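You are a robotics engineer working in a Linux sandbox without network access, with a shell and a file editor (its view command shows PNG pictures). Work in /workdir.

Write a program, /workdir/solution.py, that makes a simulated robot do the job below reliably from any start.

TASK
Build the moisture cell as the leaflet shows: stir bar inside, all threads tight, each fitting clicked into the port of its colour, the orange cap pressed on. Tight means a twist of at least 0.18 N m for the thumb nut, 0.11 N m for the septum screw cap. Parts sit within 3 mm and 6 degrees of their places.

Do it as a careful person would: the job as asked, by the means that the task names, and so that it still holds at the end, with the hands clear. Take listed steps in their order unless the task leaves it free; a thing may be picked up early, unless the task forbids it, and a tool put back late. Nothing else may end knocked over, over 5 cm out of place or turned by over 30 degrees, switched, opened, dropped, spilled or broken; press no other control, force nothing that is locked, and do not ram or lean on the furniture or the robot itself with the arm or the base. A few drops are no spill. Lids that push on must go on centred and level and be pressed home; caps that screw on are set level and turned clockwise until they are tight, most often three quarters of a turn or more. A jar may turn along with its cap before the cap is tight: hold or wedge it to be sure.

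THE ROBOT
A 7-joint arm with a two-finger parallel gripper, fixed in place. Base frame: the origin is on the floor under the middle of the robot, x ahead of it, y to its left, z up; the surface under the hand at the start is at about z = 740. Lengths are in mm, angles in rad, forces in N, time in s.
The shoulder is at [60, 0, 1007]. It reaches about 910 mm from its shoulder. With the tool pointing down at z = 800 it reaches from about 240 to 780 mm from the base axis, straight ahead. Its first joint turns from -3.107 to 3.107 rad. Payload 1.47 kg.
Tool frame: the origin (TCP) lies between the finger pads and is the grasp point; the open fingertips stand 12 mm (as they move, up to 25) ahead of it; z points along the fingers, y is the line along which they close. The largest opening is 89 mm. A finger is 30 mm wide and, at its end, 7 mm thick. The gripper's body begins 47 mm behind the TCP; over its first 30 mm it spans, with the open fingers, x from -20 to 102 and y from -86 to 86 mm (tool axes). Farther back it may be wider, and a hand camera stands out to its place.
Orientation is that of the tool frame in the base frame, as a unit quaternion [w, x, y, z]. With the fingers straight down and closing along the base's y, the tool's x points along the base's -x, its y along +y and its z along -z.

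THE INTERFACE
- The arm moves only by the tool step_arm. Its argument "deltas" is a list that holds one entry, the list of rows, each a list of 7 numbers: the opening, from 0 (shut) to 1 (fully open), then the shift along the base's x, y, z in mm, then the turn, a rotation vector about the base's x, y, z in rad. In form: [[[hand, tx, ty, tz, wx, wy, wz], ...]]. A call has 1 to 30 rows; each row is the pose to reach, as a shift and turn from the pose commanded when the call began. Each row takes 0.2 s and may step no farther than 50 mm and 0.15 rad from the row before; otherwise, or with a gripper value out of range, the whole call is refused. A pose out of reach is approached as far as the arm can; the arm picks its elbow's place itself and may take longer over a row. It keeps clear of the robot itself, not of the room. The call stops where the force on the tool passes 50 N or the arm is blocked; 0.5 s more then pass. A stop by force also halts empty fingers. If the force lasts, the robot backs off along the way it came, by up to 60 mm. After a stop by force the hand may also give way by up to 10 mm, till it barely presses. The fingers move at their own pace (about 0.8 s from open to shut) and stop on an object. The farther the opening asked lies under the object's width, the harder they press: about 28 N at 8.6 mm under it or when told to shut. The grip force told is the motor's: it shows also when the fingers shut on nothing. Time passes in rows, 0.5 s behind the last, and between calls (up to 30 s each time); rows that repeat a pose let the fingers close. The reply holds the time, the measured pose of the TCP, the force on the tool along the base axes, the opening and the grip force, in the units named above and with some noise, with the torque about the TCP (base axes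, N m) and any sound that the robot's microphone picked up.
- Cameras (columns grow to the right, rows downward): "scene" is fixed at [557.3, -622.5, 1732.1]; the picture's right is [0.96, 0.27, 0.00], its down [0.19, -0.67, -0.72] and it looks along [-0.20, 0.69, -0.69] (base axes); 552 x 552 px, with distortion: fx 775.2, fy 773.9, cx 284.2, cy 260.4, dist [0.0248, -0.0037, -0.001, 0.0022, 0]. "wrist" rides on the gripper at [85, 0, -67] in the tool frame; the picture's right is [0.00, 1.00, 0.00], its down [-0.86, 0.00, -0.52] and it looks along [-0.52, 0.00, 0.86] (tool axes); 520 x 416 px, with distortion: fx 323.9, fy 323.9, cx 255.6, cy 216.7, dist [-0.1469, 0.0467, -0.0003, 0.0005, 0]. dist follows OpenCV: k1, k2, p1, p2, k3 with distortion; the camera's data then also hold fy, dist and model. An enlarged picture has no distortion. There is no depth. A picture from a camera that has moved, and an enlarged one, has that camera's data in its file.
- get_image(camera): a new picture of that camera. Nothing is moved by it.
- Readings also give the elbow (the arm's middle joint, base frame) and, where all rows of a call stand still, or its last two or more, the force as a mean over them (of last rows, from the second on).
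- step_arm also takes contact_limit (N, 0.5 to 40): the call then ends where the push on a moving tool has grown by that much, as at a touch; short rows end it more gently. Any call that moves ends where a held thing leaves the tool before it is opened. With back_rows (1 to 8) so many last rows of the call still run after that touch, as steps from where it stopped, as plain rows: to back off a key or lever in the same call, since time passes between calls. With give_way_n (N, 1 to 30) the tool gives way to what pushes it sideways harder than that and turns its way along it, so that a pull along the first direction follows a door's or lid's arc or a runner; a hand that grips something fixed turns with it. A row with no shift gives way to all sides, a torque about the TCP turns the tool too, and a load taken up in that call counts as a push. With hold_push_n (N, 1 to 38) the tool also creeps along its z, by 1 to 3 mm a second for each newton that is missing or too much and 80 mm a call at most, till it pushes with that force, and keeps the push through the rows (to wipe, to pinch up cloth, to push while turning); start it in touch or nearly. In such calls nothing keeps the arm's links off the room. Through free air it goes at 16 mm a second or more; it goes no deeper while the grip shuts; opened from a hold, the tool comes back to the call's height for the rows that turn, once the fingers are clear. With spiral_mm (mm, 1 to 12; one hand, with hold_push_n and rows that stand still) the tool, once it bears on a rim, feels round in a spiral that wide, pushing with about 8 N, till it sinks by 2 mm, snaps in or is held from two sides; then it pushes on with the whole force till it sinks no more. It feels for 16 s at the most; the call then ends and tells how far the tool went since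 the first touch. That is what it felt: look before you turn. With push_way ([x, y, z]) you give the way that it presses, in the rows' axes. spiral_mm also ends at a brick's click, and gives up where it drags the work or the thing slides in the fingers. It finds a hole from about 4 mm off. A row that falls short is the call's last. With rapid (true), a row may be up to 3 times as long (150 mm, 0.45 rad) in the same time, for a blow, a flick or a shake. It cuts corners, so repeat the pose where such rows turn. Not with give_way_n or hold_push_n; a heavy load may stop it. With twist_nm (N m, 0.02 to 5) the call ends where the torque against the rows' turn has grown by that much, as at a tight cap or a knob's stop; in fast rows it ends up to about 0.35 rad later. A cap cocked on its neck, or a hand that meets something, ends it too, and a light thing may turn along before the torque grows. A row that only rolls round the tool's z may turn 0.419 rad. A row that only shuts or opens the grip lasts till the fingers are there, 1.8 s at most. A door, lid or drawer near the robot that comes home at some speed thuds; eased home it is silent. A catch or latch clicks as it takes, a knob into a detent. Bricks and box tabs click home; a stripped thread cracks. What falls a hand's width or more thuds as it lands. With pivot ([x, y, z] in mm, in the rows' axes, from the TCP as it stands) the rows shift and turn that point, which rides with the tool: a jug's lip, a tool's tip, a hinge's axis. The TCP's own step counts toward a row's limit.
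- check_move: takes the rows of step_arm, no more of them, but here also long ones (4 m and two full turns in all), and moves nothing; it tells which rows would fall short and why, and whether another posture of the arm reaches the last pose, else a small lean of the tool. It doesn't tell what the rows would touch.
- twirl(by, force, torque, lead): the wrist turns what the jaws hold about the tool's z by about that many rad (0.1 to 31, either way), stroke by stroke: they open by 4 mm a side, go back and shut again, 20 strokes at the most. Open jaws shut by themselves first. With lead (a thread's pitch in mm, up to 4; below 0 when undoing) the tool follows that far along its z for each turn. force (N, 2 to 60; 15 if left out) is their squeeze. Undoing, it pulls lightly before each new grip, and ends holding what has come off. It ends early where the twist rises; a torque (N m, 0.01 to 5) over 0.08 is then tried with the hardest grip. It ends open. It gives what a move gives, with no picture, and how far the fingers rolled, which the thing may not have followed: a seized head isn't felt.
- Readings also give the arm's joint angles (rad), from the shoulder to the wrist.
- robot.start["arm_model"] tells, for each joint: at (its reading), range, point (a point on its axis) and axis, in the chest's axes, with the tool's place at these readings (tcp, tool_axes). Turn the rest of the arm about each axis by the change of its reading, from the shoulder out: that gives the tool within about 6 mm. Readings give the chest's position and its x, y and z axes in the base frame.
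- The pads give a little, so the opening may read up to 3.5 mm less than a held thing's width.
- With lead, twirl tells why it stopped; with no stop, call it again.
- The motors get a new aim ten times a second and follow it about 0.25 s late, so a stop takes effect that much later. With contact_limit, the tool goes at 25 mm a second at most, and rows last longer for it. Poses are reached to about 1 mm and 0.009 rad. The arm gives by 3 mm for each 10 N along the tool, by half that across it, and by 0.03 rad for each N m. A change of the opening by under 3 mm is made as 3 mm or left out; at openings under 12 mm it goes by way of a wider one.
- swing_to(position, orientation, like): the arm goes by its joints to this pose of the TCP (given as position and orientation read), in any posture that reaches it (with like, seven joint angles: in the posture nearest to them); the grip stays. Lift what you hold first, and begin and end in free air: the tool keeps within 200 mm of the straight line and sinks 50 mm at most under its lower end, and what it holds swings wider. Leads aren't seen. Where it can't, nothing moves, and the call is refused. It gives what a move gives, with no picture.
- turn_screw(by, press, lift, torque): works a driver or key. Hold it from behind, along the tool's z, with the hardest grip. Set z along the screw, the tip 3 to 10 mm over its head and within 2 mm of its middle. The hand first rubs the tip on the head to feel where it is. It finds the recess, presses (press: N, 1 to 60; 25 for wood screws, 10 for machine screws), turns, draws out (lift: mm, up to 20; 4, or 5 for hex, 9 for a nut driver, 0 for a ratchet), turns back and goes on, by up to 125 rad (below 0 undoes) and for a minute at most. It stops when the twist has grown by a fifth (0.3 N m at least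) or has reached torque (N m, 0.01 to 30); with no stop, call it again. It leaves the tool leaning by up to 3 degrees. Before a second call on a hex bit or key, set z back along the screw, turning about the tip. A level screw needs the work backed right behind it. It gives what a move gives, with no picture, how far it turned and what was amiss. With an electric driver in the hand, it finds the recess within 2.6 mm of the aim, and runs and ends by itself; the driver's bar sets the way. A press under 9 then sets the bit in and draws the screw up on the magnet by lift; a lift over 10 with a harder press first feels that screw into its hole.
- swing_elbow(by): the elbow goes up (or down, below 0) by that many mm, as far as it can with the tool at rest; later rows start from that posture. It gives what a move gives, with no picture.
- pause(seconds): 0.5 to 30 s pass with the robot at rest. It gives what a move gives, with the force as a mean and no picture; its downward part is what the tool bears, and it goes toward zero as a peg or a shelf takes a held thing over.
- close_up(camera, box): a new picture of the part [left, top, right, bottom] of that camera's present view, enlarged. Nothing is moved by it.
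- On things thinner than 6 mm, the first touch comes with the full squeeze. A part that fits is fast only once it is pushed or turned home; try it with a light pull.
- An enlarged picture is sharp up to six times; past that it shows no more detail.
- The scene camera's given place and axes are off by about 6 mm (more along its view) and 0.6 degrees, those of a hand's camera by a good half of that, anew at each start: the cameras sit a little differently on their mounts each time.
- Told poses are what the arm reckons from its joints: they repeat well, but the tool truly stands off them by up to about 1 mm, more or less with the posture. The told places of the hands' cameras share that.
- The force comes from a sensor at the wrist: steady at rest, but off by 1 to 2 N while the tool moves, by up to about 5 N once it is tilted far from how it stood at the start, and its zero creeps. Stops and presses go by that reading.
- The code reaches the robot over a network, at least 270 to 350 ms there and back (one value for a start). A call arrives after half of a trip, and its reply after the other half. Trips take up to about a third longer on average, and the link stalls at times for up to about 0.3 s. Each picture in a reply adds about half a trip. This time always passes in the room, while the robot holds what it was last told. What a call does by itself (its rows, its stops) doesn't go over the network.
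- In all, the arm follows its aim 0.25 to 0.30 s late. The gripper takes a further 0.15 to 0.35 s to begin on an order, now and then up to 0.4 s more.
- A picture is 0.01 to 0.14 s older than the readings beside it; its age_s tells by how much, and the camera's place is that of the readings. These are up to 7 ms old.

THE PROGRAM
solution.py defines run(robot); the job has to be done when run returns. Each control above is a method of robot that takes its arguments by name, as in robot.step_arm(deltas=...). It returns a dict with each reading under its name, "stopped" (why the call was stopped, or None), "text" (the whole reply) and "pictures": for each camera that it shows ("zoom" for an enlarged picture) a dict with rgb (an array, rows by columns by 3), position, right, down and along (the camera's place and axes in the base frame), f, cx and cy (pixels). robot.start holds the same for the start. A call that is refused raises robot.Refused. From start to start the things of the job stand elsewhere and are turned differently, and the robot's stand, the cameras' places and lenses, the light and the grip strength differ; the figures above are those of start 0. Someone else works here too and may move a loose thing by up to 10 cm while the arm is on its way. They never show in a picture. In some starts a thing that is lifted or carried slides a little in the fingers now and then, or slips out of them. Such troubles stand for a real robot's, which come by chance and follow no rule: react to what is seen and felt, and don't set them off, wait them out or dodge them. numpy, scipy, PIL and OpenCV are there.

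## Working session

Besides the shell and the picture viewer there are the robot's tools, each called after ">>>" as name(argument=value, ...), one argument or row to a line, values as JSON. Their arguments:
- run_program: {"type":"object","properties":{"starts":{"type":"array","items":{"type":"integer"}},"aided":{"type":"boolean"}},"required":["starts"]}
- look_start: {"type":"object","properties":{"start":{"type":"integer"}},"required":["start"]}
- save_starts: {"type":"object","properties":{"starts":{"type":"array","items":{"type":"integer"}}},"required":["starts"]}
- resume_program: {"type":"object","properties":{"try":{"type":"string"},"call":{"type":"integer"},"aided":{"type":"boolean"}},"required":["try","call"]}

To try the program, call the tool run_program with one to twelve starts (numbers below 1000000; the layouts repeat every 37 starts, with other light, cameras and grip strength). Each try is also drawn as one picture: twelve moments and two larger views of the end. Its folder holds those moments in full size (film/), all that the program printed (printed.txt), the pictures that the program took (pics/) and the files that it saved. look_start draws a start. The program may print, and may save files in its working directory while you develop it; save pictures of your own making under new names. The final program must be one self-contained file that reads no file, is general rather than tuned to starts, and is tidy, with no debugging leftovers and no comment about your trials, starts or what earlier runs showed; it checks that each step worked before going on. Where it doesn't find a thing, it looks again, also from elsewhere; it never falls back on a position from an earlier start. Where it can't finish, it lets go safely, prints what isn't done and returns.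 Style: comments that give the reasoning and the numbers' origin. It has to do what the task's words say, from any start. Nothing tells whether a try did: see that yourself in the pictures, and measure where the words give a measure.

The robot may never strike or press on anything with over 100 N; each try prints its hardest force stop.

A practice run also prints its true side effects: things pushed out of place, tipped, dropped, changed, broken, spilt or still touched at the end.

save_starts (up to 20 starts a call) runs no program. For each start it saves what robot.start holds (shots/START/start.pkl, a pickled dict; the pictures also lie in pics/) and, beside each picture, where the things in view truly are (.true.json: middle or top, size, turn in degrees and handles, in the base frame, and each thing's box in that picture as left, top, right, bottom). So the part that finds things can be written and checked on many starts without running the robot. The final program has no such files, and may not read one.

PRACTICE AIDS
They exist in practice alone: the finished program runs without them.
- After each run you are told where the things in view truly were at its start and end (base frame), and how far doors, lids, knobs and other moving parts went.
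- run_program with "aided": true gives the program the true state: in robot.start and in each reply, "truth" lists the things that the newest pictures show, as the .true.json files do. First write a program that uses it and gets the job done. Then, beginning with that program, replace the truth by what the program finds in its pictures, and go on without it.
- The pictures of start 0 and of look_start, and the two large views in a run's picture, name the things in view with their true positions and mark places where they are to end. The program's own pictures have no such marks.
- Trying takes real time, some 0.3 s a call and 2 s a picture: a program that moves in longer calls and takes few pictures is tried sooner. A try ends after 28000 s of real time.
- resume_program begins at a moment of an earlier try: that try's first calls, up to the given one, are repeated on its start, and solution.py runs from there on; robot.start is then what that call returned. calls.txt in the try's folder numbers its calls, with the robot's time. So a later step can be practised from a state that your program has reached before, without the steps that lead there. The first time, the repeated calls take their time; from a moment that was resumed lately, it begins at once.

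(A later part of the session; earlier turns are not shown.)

```bash
cd /workdir; cat src/30_kit* src/50_bench*
```

```text
# ---------------------------------------------------------------- the kit
# Sizes are in mm, measured on the parts in calibrated close-ups. A part's z is its axis and
# its origin the middle of the end that is lowest in the finished cell.

class Kind:
    """A sort of thing.

    bands: its coloured faces, the most telling colour first.
    grip: width, lowest and highest point of the stretch that the pads may take.
    rests: the ways in which it is looked for on the bench.
    period: the turn about its axis after which it looks the same; 0 if it is round."""

    def __init__(self, name, solids, bands=(), grip=None, rests=('upright',), period=0.0):
        self.name, self.solids, self.grip, self.rests, self.period = name, solids, grip, rests, period
        self.skin = [np.concatenate(column) for column in zip(*bands)]
        corners = np.vstack([solid.corners() for solid in solids])
        self.hull = Block(*zip(corners.min(0), corners.max(0)))
        self.middle = self.hull.middle
        self.height = corners[:, 2].max()
        self.radius = np.abs(corners[:, :2]).max()
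        self.size = norm(self.hull.half)

    def extent(self, way):
        return max(solid.extent(way) for solid in self.solids)

    def placed(self, middle, R):
        return Pose(middle - R @ self.middle, R)


class Thing:
    """One object in the room; its pose is None while its place is unknown."""

    def __init__(self, kind, pose=None):
        self.kind, self.pose = kind, pose

    @property
    def middle(self):
        return self.pose(self.kind.middle)


def band(colour, first, last, at=(0, 0, 0)):
    """Spots of one colour on a round face that runs between two (height, radius)."""
    rings = np.linspace(first, last, 2 + int(math.dist(first, last) / 9))
    spots = np.array([heading(a) * r + UP * h + at for h, r in rings for a in np.arange(10) * math.pi / 5])
    return np.full(len(spots), colour), spots


def mark(h, r, x=0.0, y=0.0):
    """A circle that shows in pictures but hides nothing: the rim of a hole."""
    return Lathe([(h, r)], at=(x, y, 0), clear=True)


def stand(name, half_length, height, hole, hole_places):
    solids = [Block((-half_length, half_length), (-28, 28), (0, 3)),
              Block((-half_length, half_length), (-20, 20), (3, height))]
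    bands = [band('pale', (height, 12), (height, 15), EX * x) for x in (18 - half_length, half_length - 18)]
    return Kind(name, solids + [mark(height, hole, x) for x in hole_places], bands, period=math.pi)


PLUG = [(0, 3.3), (2, 5), (9, 5), (11, 5), (16, 5)]
PLUG_LENGTH = 16.0


def fitting(name, colour, tail=0.0, tail_radius=0.0, nub=False):
    """A ribbed head (16 across, 34 long) over a plug with a black ring, and a tail under that."""
    shape = PLUG + [(16, 8.05), (49, 8.05), (50, 7.1)] + ([(50, 4), (56, 4)] if nub else [])
    shape = ([(0, tail_radius), (tail, tail_radius)] if tail else []) + [(h + tail, r) for h, r in shape]
    bands = [band(colour, (tail + 19, 8.05), (tail + 47, 8.05)),
             band('light', (tail + 56, 2), (tail + 56, 1)) if nub else band(colour, (tail + 50, 5), (tail + 50, 2))]
    rests = ('racked', 'lying') if tail else ('lying', 'upright', 'inverted')
    return Kind(name, [Lathe(shape)], bands, (16.1, tail + 16, tail + 49), rests)


STUDS = [np.array([x, 20.0, 0.0]) for x in (-64, 64)]
BASE_TOP, STUD_SHOULDER, STUD_TOP = 35.0, 110.0, 129.2
BASE_SINK = 0.5  # a fit of the ring and the studs puts the base this much higher than a touch does
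BASE_MARKS = [Lathe([(BASE_TOP, 33.9), (45.5, 33.9)], [(BASE_TOP, 28.9), (43.5, 28.9), (45.5, 30.9)])] + [
    Lathe([(BASE_TOP, 5.95), (STUD_SHOULDER, 5.95), (STUD_SHOULDER, 2.95), (STUD_TOP - 1, 2.95), (STUD_TOP, 2)],
          at=stud) for stud in STUDS]
BASE = Kind('base', [Block((-85, 85), (-60, 60), (0, BASE_TOP - BASE_SINK)), Block((-107, 107), (-11, 11), (0, 3))]
            + [Lathe([(3, 5), (4.5, 5)], at=EX * x) for x in (-97.5, 97.5)] + BASE_MARKS,
            [band('blue', (45, 31), (45, 32))], period=2 * math.pi)

# The five ports stand on a circle of 28 mm, counter-clockwise from the side of the stud holes.
LID_TOP, PORT_TOP, NECK_TOP = 10.0, 18.0, 28.0
PORTS = {colour: heading(math.radians(90 + 72 * k)) * 28
         for k, colour in enumerate(('orange', 'black', 'green', 'yellow', 'blue'))}
LID = Kind('lid', [Block((-78, 78), (-50, 50), (0, LID_TOP)),
                   Lathe([(LID_TOP, 8), (NECK_TOP - 1, 8), (NECK_TOP, 7)], [(NECK_TOP - 1.2, 4.25), (NECK_TOP, 5.6)])]
           + [Lathe([(LID_TOP, 8.35), (PORT_TOP, 8.35)], [(PORT_TOP - 1.5, 5.05), (PORT_TOP, 6.65)], port)
              for port in PORTS.values()]
           + [mark(LID_TOP, 3.5, *stud[:2]) for stud in STUDS],
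           [band(colour, (PORT_TOP, 7), (PORT_TOP, 7.2), PORTS[colour])
            for colour in ('green', 'yellow', 'blue', 'orange', 'black')],
           (16, PORT_TOP - 0.2, NECK_TOP - 1), period=2 * math.pi)

GLASS_FLOOR = 4.0
ANY_WAY = ('upright', 'inverted', 'lying')
# The tilt of the axis in each rest. A tipped glass or septum rests on the edge of its foot and on its shoulder.
TILTS = {'upright': 0, 'racked': 0, 'tipped': 1.16, 'lying': math.pi / 2, 'inverted': math.pi}
# What shows through the glass is bent, so it counts as opaque; the rim at 49.7 is its blue line.
GLASS = Kind('glass cell', [Lathe([(0, 27), (16, 27), (34.2, 42), (49.7, 42), (72, 42)],
                                  [(6, 23.5), (17.8, 23.5), (34, 38.5), (72, 38.5)])],
             (), (84, 42.8, 72), ANY_WAY + ('tipped',))
GLASS_FOOT = (54, 0, 16)  # a second grip, for a glass that stands on its rim
# Many a bright edge looks like the bar, so the darker ground on all its sides counts as well.
BAR_GROUND = np.array([(0, y, h) for y in (-9, 9) for h in np.linspace(-3, 28, 7)] + [(0, 0, -6), (0, 0, 31)] * 3)
BAR = Kind('stir bar', [Lathe([(0.1, 1), (1.2, 2.9), (4, 4), (21, 4), (23.8, 2.9), (24.9, 1)], smooth=True)],
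           [band('white', (3.5, 4), (21.5, 4)), (np.full(len(BAR_GROUND), 'dim'), BAR_GROUND)], (8, 3, 22), ('lying',))
RING = Kind('seal ring', [Lathe([(0, 46.5), (12, 46.5)], [(0, 43), (9, 43), (9, 38), (12, 38)])],
            [band('brick', (12, 41), (12, 44))], (11.6, 4.8, 12))
NUT = Kind('thumb nut', [Lathe([(0, 7.75), (5, 7.75), (5, 13.05), (16, 13.05)], [(0, 3.3), (16, 3.3)])],
           [band('dark', (16, 10.5), (16, 6)), band('black', (7, 13.05), (14, 13.05)),
            band('dark', (5, 9), (5, 11))], (26.2, 6.8, 16), ANY_WAY)
SEPTUM = Kind('septum', [Lathe([(0, 3.5), (0.7, 4.2), (8, 4.2), (8, 7.5), (16, 7.5), (17, 6.5)])],
              [band('red', (10, 7.5), (15, 7.5)), band('red', (17, 5), (17, 2)), band('red', (2, 4.2), (7, 4.2))],
              (15, 8, 16), ANY_WAY + ('tipped',))
SCREW_CAP = Kind('septum screw cap', [Lathe([(0, 12), (20.5, 12)], [(0, 8.5), (18, 8.5), (18, 4), (20.5, 4)])],
                 [band('light', (20.5, 9.5), (20.5, 6.5)), band('grey', (3, 12), (18, 12)),
                  band('black', (20.5, 2), (20.5, 1))], (24.2, 3.8, 20.5), ANY_WAY)
TUBE = Kind('drying tube', [Lathe(PLUG + [(16, 10.5), (32, 10.5), (66, 10.35)]), mark(66, 8.55)],
            [band('orange', (19, 10.5), (29, 10.5)), band('light', (36, 10.35), (62, 10.35))],
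            (20.8, 16, 66), ('lying', 'upright', 'inverted'))
SIEVE = Kind('sieve cartridge', [Lathe([(0.8, 8), (5.8, 8), (51.8, 8), (56.8, 8)])],
             [band('tan', (9, 8), (49, 8)), band('tan', (56.8, 5.5), (56.8, 2))], (16, 46.5, 57), ('upright', 'lying'))
CAP = Kind('orange cap', [Lathe([(0, 13.5), (25, 13.5)]), mark(0, 10.7)],
           [band('orange', (3, 13.5), (22, 13.5)), band('orange', (25, 9), (25, 3)),
            band('orange', (0, 12), (0, 12.2))], (27, 3.8, 25), ANY_WAY)
STOPPER = fitting('port stopper', 'yellow')
ELECTRODE = fitting('electrode', 'black', 36, 3, nub=True)
DRAIN = fitting('drain tube', 'green', 36, 2)
DOSER = fitting('dosing tip', 'blue', 36, 2)

# In the order in which they are looked for: what is found can't be mistaken for a later, plainer part.
PARTS = [LID, RING, DRAIN, DOSER, ELECTRODE, STOPPER, TUBE, CAP, SIEVE, SEPTUM, GLASS, NUT, NUT, SCREW_CAP, BAR]

RACK_TOP = 64.0
STANDS = [stand('rack', 81, RACK_TOP, 8, ()), stand('stopper stand', 66, 28, 5.65, (-30, 30)),
          stand('septum stand', 56, 14, 4.8, (-25, 25)), stand('sieve stand', 28.5, 26, 8.75, (0,))]

# The leaflet is a board 420 wide whose top leans 145 back at a height of 265; its origin is the
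# middle of its foot. As an obstacle it is a flight of steps that encloses the board and its prop.
LEAFLET_LEAN = Pose((0, 0, 0), turn(-EX * math.atan2(145, 265)))
LEAFLET_FACE = [Block((-210.5, 210.5), (0, 1), (0, 302))]
LEAFLET = Kind('leaflet', [Block((-212, 212), (h * 145 / 265 - 2, 192), (0, h + 19)) for h in range(0, 265, 19)])


# ---------------------------------------------------------------- the bench and moving over it

BENCH_LEVEL = 740.0


@functools.cache
def husk(kind):
    """Points on the outside of a part, for keeping it clear of other things while it is carried."""
    return np.vstack([solid.edges(np.array([1e4, 0, 0]), 6)[0] for solid in kind.solids])


class Bench:
    """What is known to stand where."""

    def __init__(self, shoulder):
        self.level = BENCH_LEVEL
        self.base, self.leaflet = Thing(BASE), Thing(LEAFLET)
        self.stands = [Thing(kind) for kind in STANDS]
        self.parts = [Thing(kind) for kind in PARTS]
        self.column = Thing(Kind('robot', [Lathe([(-400, 100), (80, 100)])]), Pose(shoulder))

    def things(self):
        every = [self.base, self.leaflet, self.column, *self.stands, *self.parts]
        return [thing for thing in every if thing.pose is not None]

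    def part(self, kind):
        return next(thing for thing in self.parts if thing.kind is kind)

    def gaps(self, points, need, skip=(), enough=40.0):
        """The gaps between balls (centres, radii) and all things but those to skip, up to `enough`."""
        need = np.broadcast_to(need, points.shape[:-1]).ravel()
        cloud = points.reshape(-1, 3)
        gaps = np.full(len(cloud), float(enough))
        for thing in self.things():
            if thing in skip:
                continue
            reach = thing.kind.size + need.max() + enough
            k = np.flatnonzero(np.abs(cloud[:, 0] - thing.middle[0]) < reach)
            k = k[np.abs(cloud[k, 1] - thing.middle[1]) < reach]
            if len(k):
                own = thing.pose.local(cloud[k])
                near = thing.kind.hull.distance(own) - need[k] < gaps[k]
                k, own = k[near], own[near]
            for solid in thing.kind.solids if len(k) else ():
                gaps[k] = np.minimum(gaps[k], solid.distance(own) - need[k])
        return gaps.reshape(points.shape[:-1])

    def room(self, points, need, skip=()):
        return float(self.gaps(points, need, skip).min())

    def shapes(self, skip=()):
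        return [(thing.kind.solids, thing.pose) for thing in self.things() if thing not in skip]

    def screens(self, eye, point, radius, skip=()):
        """The things that may hide a ball from the eye."""
        line, need = np.linspace(point, eye, 40), np.linspace(radius, 0, 40) + 5
        return [(thing.kind.solids, thing.pose) for thing in self.things() if thing not in skip
                and (thing.kind.hull.distance(thing.pose.local(line)) < need).any()]

    def clearance(self, kind, pose):
        """How high over the bench the lowest point of a part is."""
        return pose.p[2] - kind.extent(-pose.R[2]) - self.level

    def dropped(self, kind, pose):
        return pose.shifted(-UP * self.clearance(kind, pose))

    def resting(self, kind, rest, point, yaw):
        """The pose of a thing that rests on the bench, or in the rack, with its middle over a point."""
        R = turn(UP * yaw) @ turn(EY * TILTS[rest])
        origin = RACK_TOP - kind.grip[1] if rest == 'racked' else 0 if rest == 'upright' else kind.extent(-R[2])
        return kind.placed([*point[:2], self.level + origin + R[2] @ kind.middle], R)


class Pilot:
    """Takes the hand, and what it carries, from place to place without touching anything."""

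    def __init__(self, arm, bench):
        self.arm, self.bench, self.linkage = arm, bench, arm.linkage
        self.carried, self.seat = None, None  # the thing in the hand, and its pose in tool axes
        self.blocked = []  # tool poses on the way to which the hand has met something unforeseen

    def gap(self, tool, q=None, width=None):
        """The least gap between the arm, with its load, and the bench or anything on it."""
        points, need = hand_points(round(self.arm.width if width is None else width))
        if self.carried:
            load = self.seat(husk(self.carried.kind))
            points, need = np.vstack([points, load]), np.concatenate([need, np.zeros(len(load))])
        points = tool(points)
        gap = min(self.bench.room(points, need, (self.carried,)), np.min(points[:, 2] - need) - self.bench.level)
        return gap if q is None else min(gap, self.limb_gap(q))

    def limb_gap(self, q):
        points, need = self.linkage.limbs(q)
        return min(self.bench.room(points, need, (self.carried, self.bench.column)),
                   np.min(points[:, 2] - need) - self.bench.level)

    def clear_way(self, a, b, margin, ends):
        """Whether the straight way between two postures keeps a margin (mm) all along.

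        The journey's ends, given as (place, room), may be tighter; the room has to grow with the distance from them."""
        # No point of the hand moves by more than these many mm for each radian of a joint.
        length = np.abs(b - a) @ [800, 800, 500, 600, 250, 280, 130]
        return all(self.gap(tool, q) >= min(margin, *(room - 3 + 0.1 * norm(tool.p - place) for place, room in ends))
                   for q in np.linspace(a, b, math.ceil(length / 45) + 2) for tool in [self.linkage.pose(q)])

    def inward(self, tool):
        return unit((self.linkage.shoulder - tool.p) * [1, 1, 0])

    def raised(self, q, lift):
        """The posture with the tool lifted, and drawn in if it is far out; None if there is none."""
        tool = self.linkage.pose(q)
        lifted = [tool.shifted(UP * lift + self.inward(tool) * pull) for pull in (0, 50, 110)]
        return next((posture for posture, cost in zip(*self.linkage.inverse(lifted, q)) if cost < np.inf), None)

    def poised(self, goal, q):
        """The posture from which the tool sinks to a goal: straight over it, with room all round.

        Far out that may be beyond reach; then it is the one with most room of those that have a clear way down."""
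        drop = self.headroom(goal, 24)
        if not drop:
            return q
        shifts = [UP * lift + self.inward(goal) * pull for lift in range(drop, 0, -15) for pull in (0, 25, 50)]
        postures, awkward = self.linkage.inverse([goal.shifted(shift) for shift in shifts], q)
        if awkward[0] < np.inf:
            return postures[0]
        options = [(self.gap(goal), q)]
        for k in np.flatnonzero(awkward < np.inf):
            gaps = [self.gap(goal.shifted(part)) for part in np.linspace(shifts[k], 0, 8)]
            if min(gaps) > min(gaps[-1], 10) - 1:
                options.append((min(gaps[0], 24), postures[k]))
        return max(options, key=lambda option: option[0])[1]

    def headroom(self, tool, margin, width=None):
        """How far the tool has to rise to have a margin all round."""
        return next((lift for lift in range(0, 200, 15) if self.gap(tool.shifted(UP * lift), None, width) >= margin), 0)

    def rise(self, lift):
        if lift and (stopped := self.arm.shift(UP * lift)):
            raise Trouble(f'the hand stopped on its way up ({stopped})')

    def set_jaws(self, opening):
        """Opens or shuts the empty fingers, higher up if they have no room for that here."""
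        self.rise(max(self.headroom(self.arm.pose, 8, width) for width in np.linspace(self.arm.width, opening, 4)))
        self.arm.grip(opening)

    def travel(self, goal, like):
        """Rises straight up till it is clear, swings over, and sinks straight down to the goal.

        It ends in the posture for the goal that is nearest to the one given."""
        arm = self.arm
        (posture,), _ = self.linkage.inverse([goal], like)
        if norm(self.linkage.pose(posture).p - goal.p) > 3:
            raise Trouble('a pose is out of reach')
        self.rise(self.headroom(arm.pose, 24))
        for a, b in itertools.pairwise(self.route(arm.posture, self.poised(goal, posture))):
            # Short swings stay near the way that was checked.
            count = math.ceil(np.max(np.abs(b - a) / [0.9, 0.8, 1.0, 1.0, 1.5, 1.2, 3.2]))
            for q in np.linspace(a, b, count + 1)[1:]:
                try:
                    stopped = arm.swing(q)
                except Trouble:
                    self.linkage.shunned.append(like)
                    raise
                if stopped:
                    raise Trouble(f'the arm stopped on its way ({stopped})')
        if norm(goal.p - arm.pose.p) > 2 and (stopped := arm.move(goal)):
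            raise Trouble(f'the hand stopped on its way down ({stopped})')

    def route(self, start, end):
        """Postures from start to end between which the arm can swing freely, by the lowest way that is clear."""
        ends = [(tool.p, self.gap(tool, q)) for q in (start, end) for tool in [self.linkage.pose(q)]]
        # Far out the tool is drawn in as it rises, so a first short lift may have to clear it for that.
        climbs = ((), (70,), (140,), (240,), (35, 140), (35, 240))
        lifted = functools.cache(lambda k, lift: self.raised((start, end)[k], lift))
        # The last resort leads by a posture with the hand drawn in, some 400 mm over the bench.
        hub = (start + end) / 2 * [1, 0, 0, 0, 0, 0, 1] + [0, -0.35, 0, 1.9, 0, 1.55, 0]
        for margin, via in ((20, []), (10, []), (10, [hub])):
            for up, down in sorted(itertools.product(climbs, climbs), key=lambda pair: sum(pair[0] + pair[1])):
                stops = [start, *(lifted(0, lift) for lift in up), *via, *(lifted(1, lift) for lift in down[::-1]), end]
                if all(q is not None for q in stops) and all(
                        self.clear_way(a, b, margin, ends) for a, b in itertools.pairwise(stops)):
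                    return stops
        raise Trouble('no clear way was found')

    def go_to_any(self, poses):
        """Goes to the easiest of some tool poses, the earlier ones preferred; tells if one was reached."""
        postures, awkward = self.linkage.inverse(poses)
        for k in np.argsort(awkward + 0.4 * np.arange(len(poses))):
            if awkward[k] < 5 and self.gap(poses[k], postures[k]) > 15:
                with contextlib.suppress(Trouble):
                    self.travel(poses[k], postures[k])
                    return True
        return False
```

```bash
cd /workdir; cat src/80_eyes*
```

```text
# ---------------------------------------------------------------- looking

SHIFTS = freedoms(np.eye(3))
LEVEL_SHIFTS = freedoms([EX, EY])


class Eyes:
    """Takes the hand camera round, and keeps the bench's record true."""

    def __init__(self, pilot):
        self.pilot, self.arm, self.bench = pilot, pilot.arm, pilot.bench
        self.finder = Finder(self.bench)
        self.bench_colour = None
        self.lost = {}  # for each part whose place is unknown or in doubt, the point where it was last

    def wide_view(self, point, yaws, distance=450):
        """The bench round a point, with wide open fingers; None if no such view is in reach."""
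        self.pilot.set_jaws(FULL_OPEN)
        # With a pitch of 0.54 the camera looks straight down.
        poses = [self.arm.viewpoint(point, distance, yaw, pitch) for yaw in yaws for pitch in (0.54, 0.35, 0.7, 0.15)]
        return self.arm.look() if self.pilot.go_to_any(poses) else None

    def wide_views(self, stations, aside=0.0):
        """Views of places given in the base's frame, taken from the nearer end of the row on."""
        base = self.bench.base.pose
        points = [base([x, y, 0]) for x, y in stations]
        if norm(points[-1] - self.arm.pose.p) < norm(points[0] - self.arm.pose.p):
            points.reverse()
        views = [self.wide_view(point, [base.yaw + math.pi / 2 + aside]) for point in points]
        return [view for view in views if view]

    def first_glances(self):
        yield View(self.arm.robot.start['pictures']['scene'])
        shoulder = self.arm.linkage.shoulder * [1, 1, 0] + UP * self.bench.level
        for way in bearing(self.arm.pose.p - shoulder) + np.array([0, 0.7, -0.7, -1.4, -2.1]):
            if view := self.wide_view(shoulder + heading(way) * 480, [way], 480):
                yield view
                yield View(self.arm.call('get_image', camera='scene')['pictures']['scene'])

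    def get_bearings(self):
        """Finds the base and the leaflet, calibrates the hand camera on the base, and finds all else."""
        arm, bench = self.arm, self.bench
        bench.base.pose = next(filter(None, map(self.finder.find_base, self.first_glances())), None)
        if bench.base.pose is None:
            raise Trouble('the base was not found')
        # The fingers hide all but the middle 240 mm of the near side, so the stations are 220 apart.
        views = self.wide_views([(x, -35) for x in (-330, -110, 110, 330)])
        if len(views) < 2:
            raise Trouble('the bench could not be surveyed')
        base = bench.base.pose
        nearest = min(views, key=lambda view: norm(view.eye - base.p))
        guesses = [base.turned(turn(UP * yaw), base.p) for yaw in (-0.04, 0, 0.04)]
        base = fit([nearest], BASE.solids, search(nearest, BASE.solids, None, guesses, 35)[0], LEVEL_MOVES, (4, 2))[0]
        bench.base.pose = base
        self.finder.find_leaflet(views)
        arm.mount, bench.base.pose, agreement = calibrate(views + self.views_round_base(), base)
        if agreement < 0.5:
            raise Trouble('the hand camera could not be calibrated')
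        bench.level = bench.base.pose.p[2] - BASE_SINK
        self.finder.find_leaflet(views)
        for view in views:
            view.balance(bench.shapes())
        self.bench_colour = np.median([np.median(view.bench_colour.reshape(-1, 3), axis=0) for view in views], axis=0)
        self.finder.find_area(views)
        things = bench.parts[:10] + bench.stands + bench.parts[10:]
        self.identify(things, views, 1)
        rounds = self.rounds(views)
        while not all(thing.pose for thing in things) and (views := next(rounds, None)):
            self.identify(things, views)

    def views_round_base(self):
        """Close views of the base's ring and studs from all sides, upright and leaning."""
        arm, base = self.arm, self.bench.base.pose
        marks = base(np.vstack([solid.corners() for solid in BASE_MARKS]))
        outward = bearing(base.p - arm.linkage.shoulder)
        return [arm.look(marks, 15) for aside, pitch in ((-2.4, 0.1), (-1.4, 0.8), (0, 0.1), (1.4, 0.8), (2.4, 0.1))
                if self.pilot.go_to_any([arm.viewpoint(base([0, 10, 75]), distance, outward + aside, pitch)
                                         for distance in (215, 250, 290)])]

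    def identify(self, things, views, ways=4):
        """Looks in some views for those of the things that are missing, resting in up to so many ways."""
        for thing in things:
            if thing.pose is None:
                self.finder.find(thing, views, thing.kind.rests[:max(ways, 2 * (thing.kind is SIEVE))])

    def rounds(self, views=(), point=None):
        """Gives sets of wide views: one round a point, if there is one, then rows over the bench from other sides."""
        if point is not None:
            point = point * [1, 1, 0] + UP * self.bench.level
            outward = bearing(point - self.arm.linkage.shoulder)
            if view := self.wide_view(point, outward + np.array([0, 0.8, -0.8]), 380):
                view.balance(self.bench.shapes())
                yield [view]
        for stations, aside in (([(x, -110) for x in (-400, -200, 0, 200, 400)], 0.0),
                                ([(x, 110) for x in (-330, -110, 110, 330)], 0.5),
                                ([(x, 0) for x in (-420, -210, 0, 210, 420)], -0.7)):
            fresh = self.wide_views(stations, aside)
            for view in fresh:
                view.balance(self.bench.shapes())
            views = [*views[-4:], *fresh]
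            yield views

    def make_sure_of(self, thing):
        if thing.pose is None or thing in self.lost:
            self.find_again(thing)

    def find_again(self, thing):
        """Looks for a part that isn't where it was: first round that place, then all over the bench.

        One that has fallen, or seems to be just where it was missed, may lean on something and is studied."""
        fell, likely, studied = thing in self.lost, None, []
        point, thing.pose = thing.middle if thing.pose else self.lost.get(thing), None
        if (lift := self.bench.level + 150 - self.arm.pose.p[2]) > 0:
            self.arm.shift(UP * lift)  # well over the part, wherever it now is
        for views in self.rounds(point=point):
            hunch = self.finder.find(thing, views, thing.kind.rests)
            if thing.pose and not fell and (point is None or norm((thing.middle - point)[:2]) > 12):
                break
            likely, thing.pose = likely or thing.pose, None
            for place, radius in ((hunch and hunch(thing.kind.middle), 35), (point, 70)):
                if thing.pose is None and place is not None and not any(
                        norm((place - other)[:2]) + radius < wide + 20 for other, wide in studied):
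                    studied.append((place, radius))
                    self.study(thing, place, radius)
            if thing.pose:
                break
        thing.pose = thing.pose or likely
        if thing.pose is None:
            raise Trouble(f'the {thing.kind.name} was not found')
        self.lost.pop(thing, None)

    def study(self, thing, point, radius):
        """Looks from three sides for a part that has fallen within a radius of a point."""
        self.pilot.set_jaws(FULL_OPEN)
        point, reach, views = np.array([*point[:2], self.bench.level + 15]), radius + thing.kind.size, []
        for _ in self.stations(point + [heading(spin) * radius / 2 for spin in SPINS[::2]], 170 + reach, (), 0.1):
            views.append(self.close_up(point[None], reach, ()))
            views[-1].balance(self.bench.shapes())
        if len(views) > 1:
            self.finder.find_fallen(thing, views, point, radius)
        for other in self.bench.parts if thing.pose else ():
            if (other is not thing and other.pose and self.bench.clearance(other.kind, other.pose) < 1
                    and norm(other.middle - thing.middle) < other.kind.size + thing.kind.size + 20):
                self.finder.recheck(other, views)

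    def covered(self, tool, points, skip):
        """The share of some points that things hide from the camera while the tool is at a pose."""
        eye = self.arm.camera_at(tool).p
        return np.mean(np.any([hidden(place.local(points), place.local(eye), solids)
                               for solids, place in self.bench.shapes(skip)], axis=0))

    def stations(self, points, distance, skip, pitch=-0.15, used=()):
        """Goes to see some points from three sides, less the directions that are used up; the clearest views first.

        Far out, or beside the leaflet, the views have to differ in pitch instead."""
        arm, used = self.arm, list(used)
        ranked = [(self.covered(tool, points, skip) + abs(extra), tool) for extra in (0, -0.5, 0.5)
                  for yaw in SPINS[::2] for tool in [arm.viewpoint(points.mean(0), distance, yaw, pitch + extra)]]
        poses = [tool for _, tool in sorted(ranked, key=lambda pair: pair[0])]
        while len(used) < 3:
            poses = [tool for tool in poses if all(angle_between(arm.camera_at(tool).axis, way) > 0.45 for way in used)]
            if not poses or not self.pilot.go_to_any(poses):
                return
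            used.append(arm.camera_at(arm.pose).axis)
            yield

    def close_up(self, points, border, skip):
        """An enlarged picture of some points, with all things but those to skip as screens."""
        view = self.arm.look(points, border)
        view.bench_colour = self.bench_colour
        middle = np.mean(points, axis=0)
        view.screens = self.bench.screens(view.eye, middle, np.linalg.norm(points - middle, axis=1).max(), skip)
        return view

    def inspect(self, thing):
        """Measures a loose part from close by; gives its pose, or None if it isn't within 12 mm."""
        kind, pose = thing.kind, thing.pose
        view = self.close_up(pose(husk(kind)), 18, (thing,))
        view.balance(self.bench.shapes())
        turns = leans(pose) or kind.period

        def measured(guess):
            guesses = [guess.turned(turn(UP * yaw), guess(kind.middle))
                       for yaw in (np.linspace(-0.24, 0.24, 9) if turns else [0])]
            found, _ = search(view, kind.solids, kind.skin, guesses, 12, 0.35)
            found, share = fit([view], kind.solids, found, LEVEL_MOVES if turns else LEVEL_SHIFTS)
            return share, evidence([view], kind.solids, kind.skin, found, 0.8), found

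        share, score, found = measured(pose)
        if leans(pose):
            # From afar a lying part looks much the same end for end, with its thick stretch where it is.
            other = measured(pose.turned(turn(UP * math.pi), pose(UP * np.mean(kind.grip[1:]))))
            note('flipped', kind.name, share, score, other[:2])
            if other[0] + other[1] > share + score + 0.25:
                share, score, found = other
        note('inspect', kind.name, found.p - pose.p, share, score, show=(view, kind.solids, found))
        return found if score > 0.2 and share > 0.36 else None

    def sight(self, host, view):
        """How far from its recorded place a fixed thing appears: the arm's own error differs from posture
        to posture, by about 0.5 mm. Nought if the picture doesn't tell."""
        solids = BASE_MARKS if host.kind is BASE else host.kind.solids
        found, _ = search(view, solids, None, [host.pose], 2.0, 0.3)
        found, share = fit([view], solids, found, SHIFTS, (1.0, 0.6, 0.4, 0.3), (1, 1, 10))
        drift = (found.p - host.pose.p) * [1, 1, 0]
        note('sight', host.kind.name, found.p - host.pose.p, share, show=(view, solids, found))
        return drift if share > 0.45 and norm(drift) < 2.5 else np.zeros(3)

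    def in_hand(self, view):
        """The carried part's pose in tool axes as a picture shows it, and how well its edges fit.

        The pads keep it in their middle plane, so it can slide and swing in that but hardly otherwise."""
        kind, tool = self.pilot.carried.kind, view.tool
        x, y, z = tool.R.T
        pose, moves = tool * self.pilot.seat, freedoms([x, y, z], [x, y, z])
        firm = 0.3 if kind in (LID, RING) else 20
        stiffness, fits = (0.3, 1, 0.3, firm, 0.3, firm), []
        # Parts slide down; the soft ring may also creep up between the pads.
        for slide, swing in itertools.product((0, 3, 7, -3, -7) if kind is RING else (0, 3, 7), (0, 0.1, -0.1)):
            guess = pose.turned(turn(y * swing), tool(UP * 15)).shifted(-UP * slide)
            found, share = fit([view], kind.solids, guess, moves, (2, 1.2, 0.7, 0.4, 0.3), stiffness)
            fits.append((share - 0.008 * abs(slide) - 0.2 * abs(swing), found))
        share, pose = max(fits, key=lambda pair: pair[0])
        note('in hand', (tool.inverse() * pose).p - self.pilot.seat.p,
             rotvec_of((tool.inverse() * pose).R @ self.pilot.seat.R.T), share, show=(view, kind.solids, pose))
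        return tool.inverse() * pose, share

    def stations_round(self, thing, pose):
        """Goes to look at a part on the cell from three sides, beginning where it is if the view is good."""
        arm, middle = self.arm, pose(thing.kind.middle)
        camera, used = arm.camera_at(arm.pose), []
        ray = middle - camera.p
        if arm.pose.axis[2] < -0.85 and norm(ray) < 260 and angle_between(camera.axis, ray) < 0.5:
            used.append(unit(ray))
            yield
        yield from self.stations(pose(husk(thing.kind)), 215, (thing,), used=used)

    def on_cell(self, thing, goal, host):
        """The pose in which a part stands at or over its place, from where the hand is; None if it isn't seen."""
        kind = thing.kind
        view = self.close_up(goal(husk(kind)), 20, (thing, host))
        view.screens.append((kind.solids, goal))
        goal = goal.shifted(self.sight(host, view))
        view.screens = self.bench.screens(view.eye, goal(kind.middle), kind.size + 15, (thing,))
        # One picture hardly tells height from distance, but the small parts have next to no sideways play.
        sideways = 1 if kind in (GLASS, RING, LID) else 30
        poses = [fit([view], kind.solids, goal.shifted(UP * height), SHIFTS, (1.5, 0.8, 0.4, 0.3),
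                     (sideways, sideways, 0.01))[0] for height in (0, 3, 6, 9, 13)]
        # Through the screw cap's hole the septum shows.
        skin = [np.char.replace(kind.skin[0], 'black', 'red'), kind.skin[1]] if kind is SCREW_CAP else kind.skin
        # Much of a part is hidden once it is built in, so what is in sight has to do.
        scores = [score * min(1, share / 0.2)
                  for _, score, share in (sweep(view, kind.solids, skin, pose, 0.4, 0.2) for pose in poses)]
        pose = poses[int(np.argmax(scores))]
        note('on cell', kind.name, pose.p - goal.p, np.array(scores), show=(view, kind.solids, pose))
        return pose if max(scores) > 0.2 else None

    def bar_in_glass(self, glass):
        """Looks straight down into the glass; gives the pose of the stir bar on its floor, or None."""
        arm, floor = self.arm, glass.pose(UP * (GLASS_FLOOR + BAR.radius))
        for yaw in arm.pose.yaw + np.array([0, 1.6, -1.6]):
            if self.pilot.go_to_any([arm.viewpoint(floor, 250, yaw + aside, 0.54) for aside in (0, 0.5, -0.5, 1, -1)]):
                view = self.close_up(floor[None], 32, (glass,))
                view.screens = []
                lying = Pose(-EX * BAR.middle[2], turn(EY * math.pi / 2))
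                pose, _ = search(view, BAR.solids, None, [upright(floor, spin) * lying for spin in SPINS[:12]], 18)
                pose, share = fit([view], BAR.solids, pose, LEVEL_MOVES)
                note('bar', pose(BAR.middle) - floor, share, evidence([view], BAR.solids, None, pose, 0.4),
                     show=(view, BAR.solids, pose))
                if share > 0.5:
                    return pose
        return None
```

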